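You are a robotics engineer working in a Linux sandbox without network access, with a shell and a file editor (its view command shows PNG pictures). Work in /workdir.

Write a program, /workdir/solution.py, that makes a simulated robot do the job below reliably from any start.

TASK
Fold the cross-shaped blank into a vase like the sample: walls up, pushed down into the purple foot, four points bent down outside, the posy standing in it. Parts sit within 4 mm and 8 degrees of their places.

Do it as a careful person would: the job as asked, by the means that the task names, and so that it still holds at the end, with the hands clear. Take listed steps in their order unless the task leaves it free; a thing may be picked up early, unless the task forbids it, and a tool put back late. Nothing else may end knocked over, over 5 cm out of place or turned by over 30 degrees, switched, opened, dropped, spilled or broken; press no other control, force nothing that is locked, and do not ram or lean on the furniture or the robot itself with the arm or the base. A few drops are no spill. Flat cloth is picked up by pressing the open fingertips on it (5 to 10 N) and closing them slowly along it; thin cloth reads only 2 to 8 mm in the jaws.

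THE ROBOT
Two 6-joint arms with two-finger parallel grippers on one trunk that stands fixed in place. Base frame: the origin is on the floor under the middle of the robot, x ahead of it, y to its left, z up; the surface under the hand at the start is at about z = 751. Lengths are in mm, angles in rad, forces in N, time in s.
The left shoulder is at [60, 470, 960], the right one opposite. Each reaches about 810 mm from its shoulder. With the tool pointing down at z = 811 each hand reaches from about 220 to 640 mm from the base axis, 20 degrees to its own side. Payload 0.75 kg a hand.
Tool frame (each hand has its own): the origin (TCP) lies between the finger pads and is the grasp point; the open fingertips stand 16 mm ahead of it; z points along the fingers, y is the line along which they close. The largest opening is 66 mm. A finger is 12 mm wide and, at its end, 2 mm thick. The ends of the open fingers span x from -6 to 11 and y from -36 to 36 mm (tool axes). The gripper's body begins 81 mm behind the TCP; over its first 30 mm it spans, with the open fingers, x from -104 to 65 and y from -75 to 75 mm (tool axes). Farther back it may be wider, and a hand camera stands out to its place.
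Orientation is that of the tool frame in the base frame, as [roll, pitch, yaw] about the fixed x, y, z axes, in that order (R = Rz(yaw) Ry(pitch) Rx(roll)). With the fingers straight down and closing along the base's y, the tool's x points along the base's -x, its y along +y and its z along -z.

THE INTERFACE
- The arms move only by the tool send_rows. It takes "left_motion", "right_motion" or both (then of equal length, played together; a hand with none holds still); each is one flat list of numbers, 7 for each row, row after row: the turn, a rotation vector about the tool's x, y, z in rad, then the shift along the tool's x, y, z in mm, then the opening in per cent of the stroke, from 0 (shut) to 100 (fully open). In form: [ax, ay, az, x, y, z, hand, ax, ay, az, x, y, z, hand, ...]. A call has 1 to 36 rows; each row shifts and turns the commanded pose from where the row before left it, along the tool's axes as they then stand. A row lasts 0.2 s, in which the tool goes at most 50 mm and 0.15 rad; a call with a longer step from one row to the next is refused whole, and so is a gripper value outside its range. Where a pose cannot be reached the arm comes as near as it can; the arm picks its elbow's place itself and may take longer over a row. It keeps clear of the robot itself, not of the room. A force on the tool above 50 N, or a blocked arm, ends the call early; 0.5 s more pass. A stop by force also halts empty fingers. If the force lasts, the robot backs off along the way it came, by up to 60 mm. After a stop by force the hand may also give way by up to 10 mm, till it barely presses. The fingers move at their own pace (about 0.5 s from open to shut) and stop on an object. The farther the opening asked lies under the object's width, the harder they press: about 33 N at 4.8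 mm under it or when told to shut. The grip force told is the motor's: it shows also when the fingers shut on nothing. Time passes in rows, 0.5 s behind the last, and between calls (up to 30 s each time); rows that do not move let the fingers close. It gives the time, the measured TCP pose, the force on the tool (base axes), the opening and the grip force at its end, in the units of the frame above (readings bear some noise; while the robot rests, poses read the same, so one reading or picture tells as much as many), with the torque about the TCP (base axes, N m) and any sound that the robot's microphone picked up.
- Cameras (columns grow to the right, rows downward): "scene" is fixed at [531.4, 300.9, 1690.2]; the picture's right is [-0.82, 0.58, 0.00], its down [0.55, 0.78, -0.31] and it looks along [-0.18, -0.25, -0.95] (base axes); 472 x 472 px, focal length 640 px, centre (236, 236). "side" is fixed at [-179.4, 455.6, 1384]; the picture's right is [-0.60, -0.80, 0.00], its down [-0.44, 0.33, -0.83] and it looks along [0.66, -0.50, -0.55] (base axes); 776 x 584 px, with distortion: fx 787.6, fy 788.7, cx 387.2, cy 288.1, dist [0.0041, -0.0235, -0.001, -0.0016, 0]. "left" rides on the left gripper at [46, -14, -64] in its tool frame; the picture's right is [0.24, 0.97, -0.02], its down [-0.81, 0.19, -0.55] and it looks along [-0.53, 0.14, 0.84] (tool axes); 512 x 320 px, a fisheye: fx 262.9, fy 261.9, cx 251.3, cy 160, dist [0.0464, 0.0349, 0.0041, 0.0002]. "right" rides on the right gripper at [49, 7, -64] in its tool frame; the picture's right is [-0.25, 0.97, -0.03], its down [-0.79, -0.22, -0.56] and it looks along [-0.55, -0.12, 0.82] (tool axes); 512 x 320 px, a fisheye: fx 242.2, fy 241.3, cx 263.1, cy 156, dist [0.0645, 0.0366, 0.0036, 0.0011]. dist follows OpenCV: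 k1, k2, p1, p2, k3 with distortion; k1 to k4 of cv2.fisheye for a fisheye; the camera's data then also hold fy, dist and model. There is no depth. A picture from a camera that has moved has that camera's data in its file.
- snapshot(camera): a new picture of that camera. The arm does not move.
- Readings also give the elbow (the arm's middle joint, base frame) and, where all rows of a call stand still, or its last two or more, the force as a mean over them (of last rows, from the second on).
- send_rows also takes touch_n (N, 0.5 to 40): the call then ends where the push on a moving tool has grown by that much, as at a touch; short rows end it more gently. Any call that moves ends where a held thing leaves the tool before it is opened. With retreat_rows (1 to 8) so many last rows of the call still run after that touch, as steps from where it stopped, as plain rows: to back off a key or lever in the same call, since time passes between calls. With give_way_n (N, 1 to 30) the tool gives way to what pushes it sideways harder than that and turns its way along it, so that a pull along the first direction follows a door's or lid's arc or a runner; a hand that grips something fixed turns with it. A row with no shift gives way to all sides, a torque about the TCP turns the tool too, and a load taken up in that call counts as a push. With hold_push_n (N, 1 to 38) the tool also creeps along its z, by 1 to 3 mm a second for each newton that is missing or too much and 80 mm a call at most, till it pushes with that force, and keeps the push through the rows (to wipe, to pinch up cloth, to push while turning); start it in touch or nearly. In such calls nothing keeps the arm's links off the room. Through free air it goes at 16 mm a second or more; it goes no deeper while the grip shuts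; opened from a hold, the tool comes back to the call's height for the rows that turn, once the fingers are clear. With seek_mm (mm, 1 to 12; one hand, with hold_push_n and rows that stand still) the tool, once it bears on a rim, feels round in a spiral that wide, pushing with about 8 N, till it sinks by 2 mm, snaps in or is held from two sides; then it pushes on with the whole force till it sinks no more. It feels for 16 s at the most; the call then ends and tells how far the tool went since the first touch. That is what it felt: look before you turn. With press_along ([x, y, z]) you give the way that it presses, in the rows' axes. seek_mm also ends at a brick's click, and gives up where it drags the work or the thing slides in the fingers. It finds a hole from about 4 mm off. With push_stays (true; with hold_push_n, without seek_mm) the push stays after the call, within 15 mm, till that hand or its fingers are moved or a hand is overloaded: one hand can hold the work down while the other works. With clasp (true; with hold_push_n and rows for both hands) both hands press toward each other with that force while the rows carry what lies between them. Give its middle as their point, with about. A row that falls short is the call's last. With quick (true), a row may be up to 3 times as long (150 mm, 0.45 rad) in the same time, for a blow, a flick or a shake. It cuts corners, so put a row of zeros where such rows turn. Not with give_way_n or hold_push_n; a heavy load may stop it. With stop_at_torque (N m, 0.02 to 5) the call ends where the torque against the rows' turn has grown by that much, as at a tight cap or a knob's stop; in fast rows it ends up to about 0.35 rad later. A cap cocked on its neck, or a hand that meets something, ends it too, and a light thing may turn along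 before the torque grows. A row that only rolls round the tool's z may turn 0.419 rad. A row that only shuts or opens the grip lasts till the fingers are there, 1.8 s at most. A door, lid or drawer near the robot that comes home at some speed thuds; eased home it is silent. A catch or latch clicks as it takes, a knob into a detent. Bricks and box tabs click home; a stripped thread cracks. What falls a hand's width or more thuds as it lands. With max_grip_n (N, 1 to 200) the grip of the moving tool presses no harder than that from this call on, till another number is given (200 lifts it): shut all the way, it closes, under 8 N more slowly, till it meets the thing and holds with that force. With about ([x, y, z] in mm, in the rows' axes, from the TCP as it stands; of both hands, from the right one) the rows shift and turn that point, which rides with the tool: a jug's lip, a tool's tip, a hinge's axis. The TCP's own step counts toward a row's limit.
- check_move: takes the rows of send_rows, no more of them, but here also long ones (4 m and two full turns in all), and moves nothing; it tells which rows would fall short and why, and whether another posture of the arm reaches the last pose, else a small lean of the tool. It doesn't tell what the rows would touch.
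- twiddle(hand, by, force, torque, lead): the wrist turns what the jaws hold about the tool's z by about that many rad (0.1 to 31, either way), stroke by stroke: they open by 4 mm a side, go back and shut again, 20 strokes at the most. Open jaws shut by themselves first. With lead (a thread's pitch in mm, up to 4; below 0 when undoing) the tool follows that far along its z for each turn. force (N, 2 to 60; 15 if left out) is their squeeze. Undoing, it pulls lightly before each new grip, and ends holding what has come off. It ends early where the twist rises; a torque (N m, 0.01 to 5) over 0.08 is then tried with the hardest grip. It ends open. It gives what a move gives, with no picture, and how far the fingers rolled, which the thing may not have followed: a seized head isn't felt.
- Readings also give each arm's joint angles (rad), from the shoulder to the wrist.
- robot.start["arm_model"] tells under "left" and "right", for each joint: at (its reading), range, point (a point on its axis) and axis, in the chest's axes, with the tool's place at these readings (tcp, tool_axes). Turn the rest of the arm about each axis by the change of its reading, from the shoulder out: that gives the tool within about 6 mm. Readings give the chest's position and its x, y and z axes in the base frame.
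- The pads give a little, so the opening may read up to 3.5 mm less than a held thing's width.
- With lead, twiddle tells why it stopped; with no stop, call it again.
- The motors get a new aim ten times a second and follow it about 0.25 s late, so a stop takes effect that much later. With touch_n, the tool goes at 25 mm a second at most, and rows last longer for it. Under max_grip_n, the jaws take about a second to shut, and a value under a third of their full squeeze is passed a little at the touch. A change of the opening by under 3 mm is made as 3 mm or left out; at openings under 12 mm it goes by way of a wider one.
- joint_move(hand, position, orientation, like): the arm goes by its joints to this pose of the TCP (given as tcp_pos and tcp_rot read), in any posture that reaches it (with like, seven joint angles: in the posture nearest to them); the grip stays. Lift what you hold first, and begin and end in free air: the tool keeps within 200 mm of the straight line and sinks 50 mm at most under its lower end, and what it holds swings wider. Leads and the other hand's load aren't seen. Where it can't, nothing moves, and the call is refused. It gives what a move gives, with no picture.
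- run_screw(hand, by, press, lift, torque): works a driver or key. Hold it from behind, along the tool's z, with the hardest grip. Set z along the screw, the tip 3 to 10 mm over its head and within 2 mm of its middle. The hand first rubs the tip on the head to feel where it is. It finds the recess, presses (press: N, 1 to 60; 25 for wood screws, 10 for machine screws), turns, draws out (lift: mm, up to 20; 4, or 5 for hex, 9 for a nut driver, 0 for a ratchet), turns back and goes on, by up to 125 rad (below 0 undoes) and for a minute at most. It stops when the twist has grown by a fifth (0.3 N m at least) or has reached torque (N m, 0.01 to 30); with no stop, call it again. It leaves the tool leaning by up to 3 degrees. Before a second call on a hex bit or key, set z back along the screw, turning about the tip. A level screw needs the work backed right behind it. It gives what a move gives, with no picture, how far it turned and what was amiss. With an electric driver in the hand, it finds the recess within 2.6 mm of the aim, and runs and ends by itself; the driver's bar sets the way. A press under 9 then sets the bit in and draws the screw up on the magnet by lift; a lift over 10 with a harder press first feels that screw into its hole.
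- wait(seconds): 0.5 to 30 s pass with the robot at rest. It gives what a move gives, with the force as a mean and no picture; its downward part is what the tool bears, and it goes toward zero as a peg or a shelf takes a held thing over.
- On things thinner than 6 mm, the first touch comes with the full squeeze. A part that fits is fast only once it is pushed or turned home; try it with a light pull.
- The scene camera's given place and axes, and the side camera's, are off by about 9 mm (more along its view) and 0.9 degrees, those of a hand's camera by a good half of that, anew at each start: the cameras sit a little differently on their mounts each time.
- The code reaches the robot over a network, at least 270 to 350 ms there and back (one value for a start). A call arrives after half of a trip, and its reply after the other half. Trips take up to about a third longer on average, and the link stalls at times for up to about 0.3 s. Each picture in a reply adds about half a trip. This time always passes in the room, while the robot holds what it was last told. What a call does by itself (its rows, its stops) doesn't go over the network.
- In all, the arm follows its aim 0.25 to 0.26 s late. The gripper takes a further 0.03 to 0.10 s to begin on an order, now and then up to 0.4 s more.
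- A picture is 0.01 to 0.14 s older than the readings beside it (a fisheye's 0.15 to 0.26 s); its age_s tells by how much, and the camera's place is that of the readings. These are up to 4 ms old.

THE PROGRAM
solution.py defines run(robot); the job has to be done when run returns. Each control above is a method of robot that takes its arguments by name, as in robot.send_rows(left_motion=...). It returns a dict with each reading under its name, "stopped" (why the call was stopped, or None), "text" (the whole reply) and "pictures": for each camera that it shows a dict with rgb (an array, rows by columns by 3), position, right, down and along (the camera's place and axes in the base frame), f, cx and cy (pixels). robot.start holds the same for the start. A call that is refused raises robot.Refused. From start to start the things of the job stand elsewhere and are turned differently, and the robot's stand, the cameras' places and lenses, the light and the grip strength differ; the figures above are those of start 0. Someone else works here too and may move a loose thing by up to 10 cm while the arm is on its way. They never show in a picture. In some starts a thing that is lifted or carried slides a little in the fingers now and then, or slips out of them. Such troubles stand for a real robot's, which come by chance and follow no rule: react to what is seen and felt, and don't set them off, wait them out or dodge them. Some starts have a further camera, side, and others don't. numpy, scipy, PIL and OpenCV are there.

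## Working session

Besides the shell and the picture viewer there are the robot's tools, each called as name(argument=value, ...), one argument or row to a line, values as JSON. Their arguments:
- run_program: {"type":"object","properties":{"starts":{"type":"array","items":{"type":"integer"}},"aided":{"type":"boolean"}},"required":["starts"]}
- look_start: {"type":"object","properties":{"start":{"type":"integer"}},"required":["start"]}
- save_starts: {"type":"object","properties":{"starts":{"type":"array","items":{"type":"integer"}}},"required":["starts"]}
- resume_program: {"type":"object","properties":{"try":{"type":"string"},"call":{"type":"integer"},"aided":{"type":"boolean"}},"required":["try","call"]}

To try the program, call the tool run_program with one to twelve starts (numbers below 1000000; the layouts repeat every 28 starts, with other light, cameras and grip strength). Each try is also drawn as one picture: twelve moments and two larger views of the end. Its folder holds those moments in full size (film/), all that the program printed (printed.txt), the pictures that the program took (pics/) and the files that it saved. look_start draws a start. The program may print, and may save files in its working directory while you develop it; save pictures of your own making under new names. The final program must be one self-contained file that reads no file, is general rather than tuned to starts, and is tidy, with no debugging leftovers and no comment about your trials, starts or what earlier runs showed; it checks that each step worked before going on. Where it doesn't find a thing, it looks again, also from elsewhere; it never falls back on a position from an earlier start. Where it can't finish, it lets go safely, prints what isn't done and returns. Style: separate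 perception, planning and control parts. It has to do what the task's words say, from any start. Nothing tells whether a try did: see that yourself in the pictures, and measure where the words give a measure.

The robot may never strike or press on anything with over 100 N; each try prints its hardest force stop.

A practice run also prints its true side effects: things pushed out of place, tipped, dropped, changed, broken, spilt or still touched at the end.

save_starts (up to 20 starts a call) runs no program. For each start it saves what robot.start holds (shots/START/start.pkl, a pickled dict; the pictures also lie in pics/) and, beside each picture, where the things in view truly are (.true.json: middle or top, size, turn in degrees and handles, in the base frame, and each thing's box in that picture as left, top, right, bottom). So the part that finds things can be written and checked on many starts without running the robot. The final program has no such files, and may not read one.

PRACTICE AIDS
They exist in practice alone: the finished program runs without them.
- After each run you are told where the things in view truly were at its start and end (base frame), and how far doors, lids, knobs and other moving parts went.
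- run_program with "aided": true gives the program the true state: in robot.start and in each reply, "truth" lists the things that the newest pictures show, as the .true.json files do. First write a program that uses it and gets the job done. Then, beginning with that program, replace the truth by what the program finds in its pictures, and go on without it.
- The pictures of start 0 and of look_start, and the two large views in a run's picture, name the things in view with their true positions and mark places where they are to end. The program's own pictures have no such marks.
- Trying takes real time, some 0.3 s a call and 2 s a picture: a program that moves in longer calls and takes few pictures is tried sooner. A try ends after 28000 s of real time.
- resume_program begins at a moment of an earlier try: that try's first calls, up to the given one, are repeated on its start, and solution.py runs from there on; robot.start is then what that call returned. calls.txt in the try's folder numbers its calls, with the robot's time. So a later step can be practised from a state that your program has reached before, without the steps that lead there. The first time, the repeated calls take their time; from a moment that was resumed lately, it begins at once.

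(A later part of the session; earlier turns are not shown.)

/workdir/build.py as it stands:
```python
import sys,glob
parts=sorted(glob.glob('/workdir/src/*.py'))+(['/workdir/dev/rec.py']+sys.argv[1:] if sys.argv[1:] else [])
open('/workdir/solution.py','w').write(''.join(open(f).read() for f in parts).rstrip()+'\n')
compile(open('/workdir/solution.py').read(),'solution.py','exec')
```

```bash
cd /workdir && cat dev/rec.py dev/full.py && cat nq.sh && cat src/70_job.py src/60_skills.py
```

```text
# ---------------- development harness
import pickle, time, traceback
_job_run = globals().get("run")
np.set_printoptions(precision=1, suppress=True, linewidth=200)
class Rec:
    def __init__(s, robot):
        s.r = robot; s.start = robot.start; s.Refused = robot.Refused; s.log = [('start', {}, dict(robot.start))]
        s.truth = {}; s.take(robot.start); s.notes = []
    def take(s, rep):
        t = rep.get('truth') or []
        for x in (t['things'] if isinstance(t, dict) else t): s.truth[x['name']] = x
    def __getattr__(s, n):
        def f(**kw):
            rep = getattr(s.r, n)(**kw); s.log.append((n, kw, dict(rep))); s.take(rep); return rep
        return f
    def note(s, *a):
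        s.notes.append(f'[{len(s.log)-1}] ' + ' '.join(str(x) for x in a))
    def save(s):
        pickle.dump(s.log, open('log.pkl', 'wb')); open('notes.txt', 'w').write('\n'.join(s.notes) + '\n')
    def state(s, tag='', cam='side'):
        if cam: s.snapshot(camera=cam)
        T = s.truth; o = tag
        for n in ('blossom vase blank', 'purple vase foot', 'paper posy'):
            t = T[n]; o += f" | {n[-5:]} {[int(x) for x in t['centre']]} y{t['yaw']:.0f} t{t['tilt']}"
        for k in ('wall', 'point'):
            o += f' | {k} ' + ' '.join(f"{T[f'blossom vase blank {w} {k}']['now']:.1f}" for w in ('front', 'right', 'back', 'left'))
        s.note(o)
def run(robot):
    global REC
    REC = Rec(robot)
    try: experiment(REC)
    except Exception: REC.note(traceback.format_exc()); print(traceback.format_exc()[-600:])
    finally: REC.save()
job_run = _job_run
NAMES = {'blank': 'blossom vase blank', 'foot': 'purple vase foot', 'posy': 'paper posy', 'sample': 'sample vase', 'board': 'folding board'}
def against_truth(thing, T):
    t = T.get(NAMES[thing.NAME]); o = f'{thing.NAME} {thing.position.round(1).tolist()} y{thing.yaw / DEG:.0f} t{thing.lean / DEG:.1f}'
    if thing.NAME == 'blank': o += f' b{(thing.bends.value / DEG).round().astype(int).tolist()}'
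    if t:
        c = thing.world({'posy': [0, -4.6, 86], 'blank': [0, 0, 0], 'board': [0, 0, 11]}.get(thing.NAME, [0, 0, t['size'][2] / 2]))
        o += f" ERR {(c - t['centre']).round(1).tolist()} y{wrap(thing.yaw - t['yaw'] * DEG, thing.PERIOD if thing.NAME != 'board' else QUARTER) / DEG:.0f} T{t['tilt']}"
        if thing.NAME == 'blank':
            k = round((thing.yaw - t['yaw'] * DEG) / QUARTER); W = np.roll(['right', 'back', 'left', 'front'], -k)
            o += ' B' + str([round(s * T.get(f'blossom vase blank {w} {p}', {'now': 999})['now']) for p, s in (('wall', 1), ('point', -1)) for w in W])
    return o
def spy(cls, name, after, before=None):
    old = getattr(cls, name); static = isinstance(cls.__dict__[name], staticmethod)
    def new(*a, **k):
        if before: before(*a, **k)
        r = old(*a, **k); after(r, *a, **k); return r
    setattr(cls, name, staticmethod(new) if static else new)
def experiment(R):
    import builtins
    R.fits = []; R.last = []
    spy(Fitting, '__init__', lambda r, f, *a, **k: R.last.append(f))
    def state(s): return {t.NAME: [u.value.copy() for u in t.unknowns] for t in (s.board, s.card, s.foot, s.posy, s.sample)} | {'stand': s.stand}
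    spy(View, '__init__', lambda r, v, *a, **k: setattr(v, 'call', len(R.log) - 1))
    spy(Scene, 'locate', lambda r, s, th, views, *a, **k: R.note(f'#{len(R.fits) - 1}', 'loc' if r else 'LOST', f'{max(R.last, key=lambda f: f.score).support:.2f}', against_truth(th, R.truth)),
        lambda s, th, views, *a, **k: R.last.clear() or R.fits.append((state(s), th.NAME, [v.call for v in views], a, k)))
    spy(Scene, 'unmoved', lambda r, th, views: r or R.note('MOVED', against_truth(th, R.truth)))
    spy(Calibration, 'add_view', lambda r, c, v: v in c.views or R.note('calview rejected', v.camera.name))
    def cal(r, w):
        R.note('CAL', {s: (np.round(a.camera.joint_error.value, 5).tolist(), np.round(a.camera.error.value, 5).tolist()) for s, a in w.rig.arms.items()} | {c.name: np.round(c.error.value, 5).tolist() for c in w.rig.cameras})
        for t in (w.scene.board, w.scene.card, w.scene.foot, w.scene.posy): R.note('cal', against_truth(t, R.truth))
    spy(Worker, 'survey', cal)
    spy(Worker, 'approach', lambda r, *a, **k: R.note('AT', r[0].side, type(r[1]).__name__, (r[0].joints() / DEG).round().astype(int).tolist()))
    spy(Arm, 'grip', lambda r, a, o, *x, **k: o or R.note('shut', a.gap, a.rig.reading[a.side + '_grip_force']))
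    spy(Arm, 'sink', lambda r, a, p, *x, **k: R.note('sunk', (a.pose()[0] - p[0]).round(1).tolist()))
    spy(Fold, 'refit', lambda r, f, *a: R.note('refit', place(f.hold, FINGERTIP)[:2].round().tolist(), round((bearing(-f.hold[1][:, 2]) - f.skew) / DEG)))
    old = Setback.__init__
    Setback.__init__ = lambda s, m: (old(s, m), R.note('SETBACK', m))[0]
    t0 = time.process_time()
    try: job_run(R)
    finally:
        pickle.dump(R.fits, open('fits.pkl', 'wb')); R.note('cpu', round(time.process_time() - t0))
        if R.truth: R.snapshot(camera='scene'); R.state('END', 'side' if 'side' in R.start['pictures'] else None)
# compact notes: RUN from to
grep -v "CAL\|refit" runs/$1/notes.txt | awk -v a=$2 -v b=$3 '{n=substr($1,2,length($1)-2)+0} n>=a&&n<=b' | uniq -f1 | sed -E 's/, /,/g; s/\.[0-9]([],])/\1/g; s/ b\[[^]]*\]//; s/ loc / /' | cut -c1-130
# ======================================================================================
# The job: each stage has a check on what was measured, and an action toward it
# ======================================================================================

def flat_walls(scene):
    return list(np.flatnonzero(scene.card.walls < WALL_CREASED))


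def upright_points(scene):
    return list(np.flatnonzero(scene.card.points < POINT_BENT))


def posy_may_stay(scene):
    """A posy that lies may wait until it is in the way or is wanted."""
    return not scene.posy.lies or upright_points(scene) and not in_sweep(scene, scene.posy)


def has_room(scene):
    if flat_walls(scene) and not (in_sweep(scene, scene.foot) or in_sweep(scene, scene.posy)):
        return True
    if not scene.deep_in_foot(scene.card):
        return layout_gains(scene)[2].max() <= 0
    if upright_points(scene):
        return all(plan_bend(scene, [wall]) for wall in upright_points(scene))
    return scene.in_foot(scene.posy) or scene.posy.lies or bool(plan_planting(scene))


def is_set(scene):
    card = scene.card
    square = card.lean < 15 * DEG and abs(card.yaw - scene.square_to_foot(card)) < 10 * DEG
    centred = scene.in_foot(card) and apart(card.position, scene.foot.position) < 7
    return scene.deep_in_foot(card) or square and centred


def is_seated(scene):
    card = scene.card
    slack = 5 if card.points.max() > POINT_BENT else 3
    return is_set(scene) and scene.height_in_foot(card) < Foot.SEAT + slack and card.lean < 5 * DEG


def is_planted(scene):
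    posy = scene.posy
    return (scene.in_foot(posy) and scene.height_in_foot(posy) < Foot.SEAT + 4
            and apart(posy.world(150 * UP), scene.foot.position) < 12)


def right_posy(worker):
    worker.carry(plan_righting(worker.scene), worker.scene.posy)


def make_room(worker):
    """Move the foot to where it stands firm and within reach, or the posy clear of the work."""
    worker.carry(*plan_room(worker.scene))


def raise_wall(worker):
    """Crease one wall so far that it stays up when it is let go."""
    scene, card = worker.scene, worker.scene.card
    plan = apart(card.position, scene.stand) < 35 and card.lean < 5 * DEG and plan_fold(scene, flat_walls(scene))
    if not plan:
        return worker.carry(plan_return_to_stand(scene, flat_walls(scene)), card)
    arm, fold = worker.approach(plan, card)
    arm.follow(fold.reach()[1:], 50, learn=True)
    arm.grip(0, 200)
    held = worker.see_held(arm, card, compose(card.frames()[fold.wall], fold.hold))
    scene.doubt(card, [fold.wall])
    if not held or fold.refit(arm.pose(), card) < 10:
        arm.follow(fold.crease()[:1], 30)
        card.put((scene.stand, rot_z(card.yaw)))
        arm.grip(fold.reach()[-1][1])
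        raise Setback("the wall is not well in the fingers")
    arm.follow(fold.crease(), 80)
    card.bend(fold.wall, 60 * DEG)
    worker.rig.call("wait", seconds=8)
    arm.follow(fold.ease(), 100, learn=True)
    card.put(fold.result)
    arm.grip(fold.leave()[0][1])
    arm.follow(fold.leave()[1:])


def set_in_foot(worker):
    """Set the creased blank into the foot; if it lies awkwardly, on the stand first."""
    scene = worker.scene
    if plan := plan_setting(scene):
        worker.carry(plan, scene.card, into=scene.foot)
    else:
        worker.carry(plan_return_to_stand(scene, range(4)), scene.card)


def push_down(worker):
    """Press the base into the foot, whose rim brings the walls upright."""
    scene, card = worker.scene, worker.scene.card
    arm, press = worker.approach(plan_press(scene), card)
    scene.doubt(card, range(8))
    arm.move(press.near, tolerance=1.5)
    arm.sink(press.bottom, 28)
    if arm.pose()[0][2] < press.bottom[0][2] + 12:
        card.put((scene.foot.position + Foot.SEAT * UP, rot_z(card.yaw)))
        card.bend(range(4), 88 * DEG)
    shake_off(arm, press)
    arm.follow([(press.above, 0)])


def shake_off(arm, press):
    """The points may cling to the hand: work the fingers close above the board until the foot stays behind."""
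    for _ in range(4):
        arm.follow([(press.eased, 0)], 30)
        before = arm.look().maps["purple"]
        for opening in (14, 0):
            arm.grip(opening)
        arm.follow([(press.halfway, 0)], 40)
        after = arm.look().maps["purple"]
        if np.minimum(before, after).sum() <= 0.5 * np.maximum(before, after).sum():
            return
    arm.follow([(press.eased, 0)], 30)
    raise Setback("the vase clings to the hand")


def bend_point(worker):
    """Bend one point down outside and hold it flat until its crease has set."""
    scene, card = worker.scene, worker.scene.card
    arm, bend = worker.approach(plan_bend(scene, upright_points(scene)), card)
    scene.doubt(card, [4 + bend.wall, 4 + (bend.wall + 2) % 4])
    arm.move(bend.enter[-1][0], tolerance=1.0)
    arm.follow(bend.spread, 5)
    if arm.gap < FULL_GAP - 6:
        arm.follow((bend.enter + bend.spread[:-1])[::-1], 15)
        raise Setback("the point did not yield")
    arm.follow(bend.wrap, 15)
    arm.grip(0, 200)
    if arm.gap < 0.7:
        raise Setback("the fingers missed the point")
    worker.rig.call("wait", seconds=18)
    card.bend(4 + bend.wall, 107 * DEG)
    arm.grip(bend.leave[0][1])
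    arm.follow(bend.leave[1:], 25)


def plant_posy(worker):
    scene = worker.scene
    worker.carry(plan_planting(scene), scene.posy, into=scene.foot)


Stage = namedtuple("Stage", "result done action tries")
PREPARATIONS = (Stage("posy upright", posy_may_stay, right_posy, 6), Stage("room to work", has_room, make_room, 9))
STAGES = (Stage("walls up", lambda scene: not flat_walls(scene), raise_wall, 14),
          Stage("blank set in the foot", is_set, set_in_foot, 6),
          Stage("blank pushed down", is_seated, push_down, 7),
          Stage("four points bent down", lambda scene: not upright_points(scene), bend_point, 10),
          Stage("posy standing in the vase", is_planted, plant_posy, 5))


def next_stage(scene, tried):
    """The first stage that is not done and still has tries; none that needs a blank in the foot without it."""
    for stage in PREPARATIONS + STAGES:
        if not stage.done(scene):
            if tried.count(stage) < stage.tries:
                return stage
            if stage in STAGES and not is_set(scene):
                break
    return None


def work(worker):
    """Measure, act toward the next stage, and recover from setbacks, until nothing is left to try."""
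    tried, setbacks_in_a_row = [], 0
    while setbacks_in_a_row < 5:
        try:
            if not worker.calibrated:
                worker.survey()
            worker.refresh()
            while stage := next_stage(worker.scene, tried):
                tried.append(stage)
                setbacks_in_a_row = 0
                stage.action(worker)
                worker.refresh()
            return
        except Setback as setback:
            print(f"Setback: {setback}.")
            setbacks_in_a_row += 1
            with contextlib.suppress(Setback):
                worker.withdraw()


def run(robot):
    worker = Worker(robot)
    work(worker)
    with contextlib.suppress(Setback):
        worker.park()
    missing = [stage.result for stage in STAGES if not (worker.calibrated and stage.done(worker.scene))]
    print("Not done: " + "; ".join(missing) + "." if missing else "The vase is finished.")
# ======================================================================================
# Skills: looking, reaching and carrying
# ======================================================================================

class Worker:
    """Joins perception, planning and control."""

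    def __init__(self, robot):
        self.rig = Rig(robot)
        self.scene, self.calibrated = None, False
        self.last_alarm = ORIGIN
        self.chance = np.random.default_rng(0)

    def hindrances(self):
        return obstacles(self.scene) if self.scene else [TRUNK, ALL_THINGS]

    def swing_to(self, arm, posture):
        if np.abs(posture - arm.joints()).max() > 0.03:
            arm.swing(*Space(arm.side, self.hindrances(), arm.opening).route(arm.joints(), posture))

    def park(self, but=None):
        for arm in self.rig.arms.values():
            if arm is not but:
                self.swing_to(arm, rest_posture(arm.side))

    def travel(self, arm, posture, opening):
        """Bring one arm to a posture in free air, with the other out of the way."""
        self.park(but=arm)
        arm.opening = min(arm.opening, opening)
        self.swing_to(arm, posture)
        if abs(opening - arm.gap) > 3:
            arm.grip(opening)

    def view_from(self, arm, posture):
        self.travel(arm, posture, FULL_GAP)
        return arm.look()

    def tour(self, arm, target, distances, count):
        """Views of about a point from several very different postures, other ones each time."""
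        target = target + self.chance.uniform(-15, 15, 3)
        for posture in most_varied(viewpoints(arm, self.hindrances(), target, distances), count):
            yield self.view_from(arm, posture)

    def half_of_board(self, arm):
        """The middle of the board's half on an arm's side."""
        return min(self.scene.board.world([[0, 100, 30], [0, -100, 30]]),
                   key=lambda point: length(point - SHOULDER[arm.side]))

    def first_views(self):
        """Views in which to seek the board: from the room, and then from high up by the hands."""
        yield from self.rig.overviews()
        for arm in self.rig.arms.values():
            yield from self.tour(arm, np.array([400, SHOULDER[arm.side][1] / 4, TABLE_HEIGHT]), (480,), 3)

    def survey(self):
        """Find all things, and calibrate the cameras and arms on them."""
        self.scene = None
        self.park()
        self.scene = next((scene for scene in map(Scene.begun_from, self.first_views()) if scene), None)
        if not self.scene:
            raise Setback("the board with the blank was not found")
        scene, calibration = self.scene, Calibration(self.scene)
        calibration.add(self.rig.overviews())
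        for arm in self.rig.arms.values():
            calibration.add(self.tour(arm, self.half_of_board(arm), (350, 420), 3))
        for thing in (scene.sample, scene.foot, scene.posy):
            if not scene.locate(thing, calibration.views):
                raise Setback(f"the {thing.NAME} was not found")
        calibration.refine([scene.foot, scene.posy])
        for arm in reversed(self.rig.arms.values()):
            calibration.add(self.tour(arm, self.half_of_board(arm), (200, 270), 4))
            if calibration.count(arm.camera) < 4:
                raise Setback(f"the {arm.side} arm could not be calibrated")
        calibration.refine([])
        self.calibrated = True

    def note_changes(self, views, *but):
        """Follow up any loose thing that views no longer show in its place."""
        for thing in self.scene.loose:
            if thing not in but and not self.scene.unmoved(thing, views):
                self.scene.doubt(thing)
                self.scene.locate(thing, views)

    def close_views(self, thing, count):
        """Views of a thing by the arm that is at work, or else by the other."""
        views = []
        for arm in sorted(self.rig.arms.values(), key=lambda arm: length(arm.pose()[0] - thing.position)):
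            while len(views) < count:
                posture = best_viewpoint(arm, self.scene, thing, views)
                if posture is None:
                    break
                views.append(self.view_from(arm, posture))
        return views

    def seek(self, thing):
        """Look for a thing all over the table."""
        self.park()
        views = self.rig.overviews()
        for arm in self.rig.arms.values():
            views += self.tour(arm, self.half_of_board(arm), (350, 420), 3)
        self.note_changes(views, thing)
        if not self.scene.locate(thing, views):
            raise Setback(f"the {thing.NAME} was not found")

    def inspect(self, thing):
        """Measure a thing, and what forms one piece with it, from close by."""
        scene, things, expected = self.scene, self.scene.together(thing), thing.position
        views = self.close_views(things[-1], 2) + self.rig.overviews()
        lost = [part for part in things if not scene.locate(part, views)]
        self.note_changes(views, *things)
        if lost:
            self.seek(lost[0])
        if length(thing.position - expected) < (10 if lost else 50):
            for part in things:
                scene.doubtful.pop(part, None)

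    def refresh(self):
        """Make sure of where all things are."""
        for _ in range(8):
            if not self.scene.doubtful:
                return
            self.inspect(next(iter(self.scene.doubtful)))
        raise Setback("the things could not be measured")

    def approach(self, plan, thing):
        """Go to the start of a motion on a thing, and make sure that the thing is still there."""
        if not plan:
            raise Setback(f"neither arm has a free way to the {thing.NAME}")
        arm, (pose, opening) = self.rig.arms[plan.side], plan.motion.steps()[0]
        self.travel(arm, plan.posture, opening)
        arm.settle(pose, 2)
        views = [arm.look(), *self.rig.overviews()]
        self.note_changes(views, *self.scene.together(thing))
        if not self.scene.unmoved(thing, views) and pose_distance(thing.pose(), self.last_alarm, 30) > 3:
            self.last_alarm = thing.pose()
            self.note_changes(views)
        if self.scene.doubtful:
            raise Setback("something was moved")
        self.scene.doubt(thing)
        return arm, plan.motion

    def carry(self, plan, thing, into=None):
        """Bring a thing along its planned path, whose end may lie in another thing; failing that, put it back."""
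        def let_go(at):
            self.scene.move(thing, at)
            arm.grip(grasp.opening, 200)
            arm.follow([(backed(arm.pose(), grasp.approach), grasp.opening)], 50)

        arm, carry = self.approach(plan, thing)
        grasp, way = carry.grasp, [(pose, 0) for pose, _ in carry.steps()[1:-2]]
        arm.move(way[0][0], 40)
        arm.grip(0, grasp.force, rows=7)
        if not grasp.gaps[0] <= arm.gap <= grasp.gaps[1]:
            raise Setback(f"the fingers missed the {thing.NAME}")
        try:
            arm.follow(way[1:], 70)
            self.set_down(arm, thing, carry, into)
        except Slip:
            raise
        except Setback:
            reached = np.argmin([pose_distance(arm.pose(), pose) for pose, _ in way])
            arm.follow(way[reached::-1], 50)
            let_go(carry.path[0])
            raise
        let_go(carry.path[-1])

    def see_held(self, arm, thing, hold):
        """Measure a thing that should be in the hand with the tool at `hold`; tells whether it is there."""
        scene, views = self.scene, [arm.look(), *self.rig.overviews()]
        scene.move(thing, compose(arm.pose(), invert(hold)))
        held = scene.locate(thing, views, anywhere=False) or scene.unmoved(thing, views)
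        self.note_changes(views, *scene.load(thing))
        return held

    def set_down(self, arm, thing, carry, into):
        """Lower a held thing onto its goal, allowing for how it now sits in the hand."""
        scene, (over, goal) = self.scene, carry.path[-2:]
        if not self.see_held(arm, thing, carry.grasp.pose):
            raise Setback(f"the {thing.NAME} is not seen in the hand")
        crowding = [other for other in scene.doubtful if other is not thing and apart(other.position, goal[0]) < 90]
        if into in scene.doubtful or crowding:
            raise Setback("something was moved")
        down, height = compose(goal, compose(invert(thing.pose()), arm.pose())), over[0][2] - goal[0][2]
        for above in (height, 8) if height > 30 else (height,):
            arm.move(shifted(down, above * UP), 30)
        arm.follow([(down, 0)], 30)

    def withdraw(self):
        """Let go, draw the hands back from whatever they touch, and park the arms."""
        for arm in self.rig.arms.values():
            if self.calibrated and arm.pose()[0][2] < self.scene.board.position[2] + 270:
                arm.grip(max(arm.opening, min(arm.gap + 14, FULL_GAP)), 200)
                arm.back_off(80)
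        if self.calibrated:
            self.note_changes(self.rig.overviews())
        self.park()
```

```bash
cd /workdir && cat src/00_head.py src/50_plan.py
```

```text
"""Fold a cross-shaped card blank into a vase in its purple foot and stand the posy in it.

Parts: geometry, arm model, perception, control, planning, and the job's steps.
Lengths are in mm and angles in rad; a pose is a pair (position, rotation matrix).
"""
import contextlib
import itertools
from collections import namedtuple

import cv2
import numpy as np
from scipy.spatial import ConvexHull

# ======================================================================================
# Geometry
# ======================================================================================

DEG = np.pi / 180
QUARTER = np.pi / 2
UP = np.array([0.0, 0.0, 1.0])
ORIGIN = (np.zeros(3), np.eye(3))


class Setback(Exception):
    """A step did not work out."""


class Slip(Setback):
    """A held thing has left the fingers."""


def rot_x(a):
    c, s = np.cos(a), np.sin(a)
    return np.array([[1, 0, 0], [0, c, -s], [0, s, c]])


def rot_y(a):
    c, s = np.cos(a), np.sin(a)
    return np.array([[c, 0, s], [0, 1, 0], [-s, 0, c]])


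def rot_z(a):
    c, s = np.cos(a), np.sin(a)
    return np.array([[c, -s, 0], [s, c, 0], [0, 0, 1]])


def turn(vector):
    """Rotation matrix of a rotation vector."""
    return cv2.Rodrigues(np.array(vector, float))[0]


def turn_vector(rot):
    """Rotation vector of a rotation matrix."""
    skew = np.array([rot[2, 1] - rot[1, 2], rot[0, 2] - rot[2, 0], rot[1, 0] - rot[0, 1]]) / 2
    sine, cosine = np.linalg.norm(skew), (np.trace(rot) - 1) / 2
    if sine < 1e-7:
        return skew if cosine > 0 else cv2.Rodrigues(np.array(rot))[0].ravel()
    return skew * np.arctan2(sine, cosine) / sine


def length(v):
    return np.linalg.norm(v, axis=-1)


def apart(a, b):
    """Level distance between points."""
    return length((a - b)[..., :2])


def unit(v):
    v = np.asarray(v, float)
    return v / np.maximum(length(v), 1e-9)[..., None]


def heading(angle):
    """Level unit vector at a bearing."""
    return np.array([np.cos(angle), np.sin(angle), 0.0])


def bearing(v):
    return np.arctan2(v[1], v[0])


def wrap(angle, period=2 * np.pi):
    return (angle + period / 2) % period - period / 2


def ramp(value, zero, one):
    """0 at `zero`, 1 at `one`, straight between and level beyond."""
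    return np.clip((value - zero) / (one - zero), 0, 1)


def place(pose, points):
    return np.asarray(points, float) @ pose[1].T + pose[0]


def unplace(pose, points):
    return (np.asarray(points, float) - pose[0]) @ pose[1]


def compose(a, b):
    return a[0] + a[1] @ b[0], a[1] @ b[1]


def invert(pose):
    return -pose[0] @ pose[1], pose[1].T


def nudged(pose, change):
    """The pose shifted and turned along its own axes by six small numbers."""
    return compose(pose, (change[:3], turn(change[3:])))


def blend(a, b, share):
    return a[0] + share * (b[0] - a[0]), a[1] @ turn(share * turn_vector(a[1].T @ b[1]))


def shifted(pose, shift):
    return pose[0] + shift, pose[1]


def backed(pose, distance):
    """A tool pose drawn back along its fingers."""
    return shifted(pose, -distance * pose[1][:, 2])


def pose_distance(a, b, lever=200.0):
    return max(length(a[0] - b[0]), lever * length(turn_vector(a[1].T @ b[1])))


def in_between(steps, spacing):
    """(pose, opening) steps, filled in so that none is longer than `spacing`."""
    filled = [steps[0]]
    for (a, gap_a), (b, gap_b) in zip(steps, steps[1:]):
        for share in np.linspace(0, 1, int(pose_distance(a, b) / spacing) + 2)[1:]:
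            filled.append((blend(a, b, share), gap_a + share * (gap_b - gap_a)))
    return filled


def tool_axes(pointing, closing):
    """Tool rotation with the fingers along `pointing` that close along `closing`."""
    z = unit(pointing)
    x = unit(np.cross(closing, z))
    return np.column_stack([x, np.cross(z, x), z])


def grid(*ranges):
    """All combinations of the given coordinates, one to a row."""
    return np.stack(np.meshgrid(*ranges, indexing="ij"), -1).reshape(-1, len(ranges)).astype(float)


def ring(radius, height, count=24):
    angles = np.arange(count) * 2 * np.pi / count
    return np.column_stack([radius * np.cos(angles), radius * np.sin(angles), np.full(count, height)])


def four_ways(points):
    """Points together with their copies at each quarter turn about the vertical."""
    return np.concatenate([np.asarray(points, float) @ rot_z(k * QUARTER).T for k in range(4)])


# ======================================================================================
# Planning: free space
# ======================================================================================

Obstacle = namedtuple("Obstacle", "distance margin", defaults=[25])


def block(pose, low, high):
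    """Distance function of a box that spans from `low` to `high` in a pose's axes."""
    middle, half = np.add(low, high) / 2, np.subtract(high, low) / 2

    def distance(points):
        beyond = np.abs(unplace(pose, points) - middle) - half
        return length(np.maximum(beyond, 0)) + np.minimum(beyond.max(-1), 0)
    return distance


def column(pose, radius, low, high):
    """Distance function of a cylinder round a pose's z axis."""
    def distance(points):
        local = unplace(pose, points)
        beyond = np.stack([length(local[..., :2]) - radius,
                           np.abs(local[..., 2] - (low + high) / 2) - (high - low) / 2], -1)
        return length(np.maximum(beyond, 0)) + np.minimum(beyond.max(-1), 0)
    return distance


TRUNK = Obstacle(block(ORIGIN, [-500, -900, 0], [160, 900, 870]))
ALL_THINGS = Obstacle(block(ORIGIN, [0, -900, 0], [900, 900, TABLE_HEIGHT + 225]))


def bulk(thing):
    """Distance functions of a thing's parts."""
    pose = thing.pose()
    if isinstance(thing, Card):
        return [block(compose(pose, frame), [*panel.min(0)[:2], -1], [*panel.max(0)[:2], 1])
                for frame, panel in zip(thing.frames(), thing.corners)]
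    if isinstance(thing, Posy):
        return [column(pose, Posy.RADIUS, 0, 95), column(pose, 8, 0, Posy.HEIGHT),
                *(column((thing.world(flower), pose[1]), 19, -17, 15) for flower in Posy.FLOWERS)]
    if isinstance(thing, Sample):
        return [column(pose, 60, 0, 155), column(pose, 10, 0, Sample.HEIGHT)]
    return [column(pose, 43, 0, Foot.HEIGHT)]


def clutter(scene):
    """Distance function of the space beyond the board, where other things stand."""
    return block(scene.board.pose(), [Board.HALF[0] + 70, -900, -100], [900, 900, 110])


def obstacles(scene, *but):
    """Distance functions of all that a hand must keep clear of."""
    def nearest(parts):
        return lambda points: np.min([part(points) for part in parts], axis=0)

    board, others = scene.board.pose(), clutter(scene)
    found = [TRUNK, Obstacle(block(board, [-900, -900, -100], [900, 900, -Board.THICKNESS]), 6),
             Obstacle(block(board, [*-Board.HALF, -100], [*Board.HALF, 0]), 6),
             Obstacle(column((scene.stand, board[1]), 1.3 * Board.STAND_HALF, -100, -2), 6),
             # The cluttered space is to be shunned, but is not forbidden.
             Obstacle(lambda points: np.maximum(20 + others(points) / 5, 8))]
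    for thing in (*scene.loose, scene.sample):
        if not thing.position.any():
            found.append(Obstacle(block(board, [-150, -340, 0], [150, 340, Sample.HEIGHT])))
        elif thing not in but:
            found.append(Obstacle(nearest(bulk(thing))))
    return found


def clearances(hindrances, points):
    return np.array([obstacle.distance(points).min() for obstacle in hindrances])


def hand_axes(spin, lean=0.0, toward=0.0):
    """Fingers down with the camera's side at bearing `spin`, leaning to point `toward` a bearing."""
    return turn(lean * heading(toward - QUARTER)) @ tool_axes(-UP, heading(spin - QUARTER))


def rest_posture(side):
    return joint_angles(side, (SHOULDER[side] + [230, 0, 110], hand_axes(np.pi)))


class Space:
    """The free space of one arm among obstacles."""

    def __init__(self, side, hindrances, gap=FULL_GAP):
        self.side, self.hindrances, self.gap = side, hindrances, gap

    def clearances(self, postures, gaps=None):
        """The least distance from each obstacle over some postures."""
        points = [link_points(self.side, q) for q in postures]
        points += [place(tool_pose(self.side, q), hand_points(gap))
                   for q, gap in zip(postures, gaps or itertools.repeat(self.gap))]
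        return clearances(self.hindrances, np.concatenate(points))

    def postures(self, poses, first):
        """Joint angles along poses, or None where one is out of reach or the wrist would flip."""
        path = [first]
        for pose in poses:
            path.append(joint_angles(self.side, pose, path[-1]))
            if joint_room(path[-1]) < 0 or path[-1][4] * np.sign(first[4]) < 0.2:
                return None
        return path[1:]

    def raised(self, q):
        """Postures ever higher above a posture, drawn back toward the shoulder where need be."""
        position, rot = tool_pose(self.side, q)
        path = []
        for rise in (50, 110, 180, 260):
            for back in (0, 25, 50, 90, 140):
                higher = joint_angles(self.side, (position + rise * UP - back * heading(q[0]), rot), q)
                higher[3:] = np.clip(higher, JOINT_MIN, JOINT_MAX)[3:]
                if joint_room(higher) >= 0:
                    path.append(higher)
                    break
        return path

    def route(self, start, goal):
        """The lowest way between two postures that keeps clear of the obstacles."""
        def leg(a, b):
            key = a.tobytes(), b.tobytes()
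            if key not in known:
                known[key] = self.clearances(np.linspace(a, b, int(np.abs(b - a).max() / 0.05) + 2)).min()
            return known[key]

        known = {}
        ups, downs = self.raised(start), self.raised(goal)
        at_start, at_goal = (min(0.8 * self.clearances([q]).min() - 2, 25) for q in (start, goal))
        ways = []
        for i, j in sorted(itertools.product(range(len(ups) + 1), range(len(downs) + 1)), key=sum):
            way = [start] + ups[:i] + downs[:j][::-1] + [goal]
            spare = min(leg(a, b) - min(at_start if n < max(i, 1) else 25, at_goal if n > i - (j == 0) else 25)
                        for n, (a, b) in enumerate(zip(way, way[1:])))
            if spare >= 0:
                return way[1:]
            ways.append((spare, way[1:]))
        spare, way = max(ways, key=lambda entry: entry[0])
        if spare < -12:
            raise Setback(f"the {self.side} arm finds no free way")
        return way


Plan = namedtuple("Plan", "side posture motion cost")


def best_plan(motions, hindrances):
    """Of some motions, the one that an arm does with the most room to spare, or None."""
    best, least = None, np.inf
    margins = np.array([obstacle.margin for obstacle in hindrances])
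    for motion, side in itertools.product(sorted(motions, key=lambda motion: motion.cost), SIDES):
        space, steps = Space(side, hindrances), motion.steps()
        for first in both_postures(side, steps[0][0]):
            if motion.cost >= least or not space.postures([pose for pose, _ in steps], first):
                continue
            poses, gaps = zip(*in_between(steps, 35))
            path = space.postures(poses, first)
            if not path:
                continue
            cost = (motion.cost + ramp(min(map(joint_room, path)), 0.3, 0) ** 2
                    + ramp(min(abs(q[4]) for q in path), 0.55, 0.2) ** 2)
            if cost < least:
                spare = space.clearances(path, gaps)
                cost += 3 * (ramp(spare, margins, 0) ** 2).sum()
                if cost < least and spare.min() > 2:
                    best, least = Plan(side, path[0], motion, cost), cost
    return best


def viewpoints(arm, hindrances, target, distances):
    """Free postures from which the hand's camera sees a point just above the fingertips."""
    eye, rot = arm.camera.mount()
    sight, space, found = rot @ unit([0, -0.12, 1]), Space(arm.side, hindrances), []
    leans = [(0, 0)] + [(lean * DEG, toward * DEG) for lean in (25, 50) for toward in range(0, 360, 45)]
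    for distance, spin, lean in itertools.product(distances, np.arange(0, 360, 30) * DEG, leans):
        axes = hand_axes(spin, *lean)
        q = joint_angles(arm.side, (target - axes @ (eye + distance * sight), axes))
        if joint_room(q) > 0 and q[4] > 0.4 and (axes @ sight)[2] < -0.5 and space.clearances([q]).min() > 25:
            found.append(q)
    return found


def best_viewpoint(arm, scene, thing, earlier):
    """A posture near the present one that shows a thing freely, and from another side than earlier views."""
    target = thing.world(thing.MIDDLE)
    screens = [part for other in (scene.posy, scene.sample) for part in bulk(other)
               if length((other.position - target)[:2]) > 40]

    def eye(q):
        return compose(tool_pose(arm.side, q), arm.camera.mount())[0]

    def sameness(q):
        return max((unit(eye(q) - target) @ unit(view.pose()[0] - target) for view in earlier), default=0)

    def cost(q):
        line = np.linspace(target, eye(q), 10)
        return (np.abs(q - arm.joints()).max() + 4 * abs(unit(eye(q) - target)[2] - 0.75)
                + 3 * max((ramp(screen(line).min(), 45, 0) for screen in screens), default=0)
                + 4 * ramp(sameness(q), 0.55, 1))

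    for distance in thing.VIEW_DISTANCE * np.array([1, 1.35]):
        if fresh := [q for q in viewpoints(arm, obstacles(scene), target, (distance,)) if sameness(q) < 0.95]:
            return min(fresh, key=cost)
    return None


def most_varied(postures, count):
    """A few postures far from each other, in the order of a short tour from a middling one."""
    if not postures:
        return []
    weights = np.array([2, 2, 2, 1, 1.3, 0.6])
    postures = np.array(postures)
    chosen = [postures[length((postures - np.median(postures, axis=0)) * weights).argmin()]]
    while len(chosen) < min(count, len(postures)):
        chosen.append(postures[np.min([length((postures - q) * weights) for q in chosen], 0).argmax()])
    tour = [chosen.pop(0)]
    while chosen:
        tour.append(chosen.pop(int(np.argmin([np.abs(q - tour[-1]).max() for q in chosen]))))
    return tour
```

```bash
cd /workdir && python build.py dev/full.py && ls runs | tail -8 && wc -l solution.py
```

```text
032_start38
032_start40
032_start48
034_start139
034_start167
034_start195
034_start58
034_start76
2385 solution.py
```

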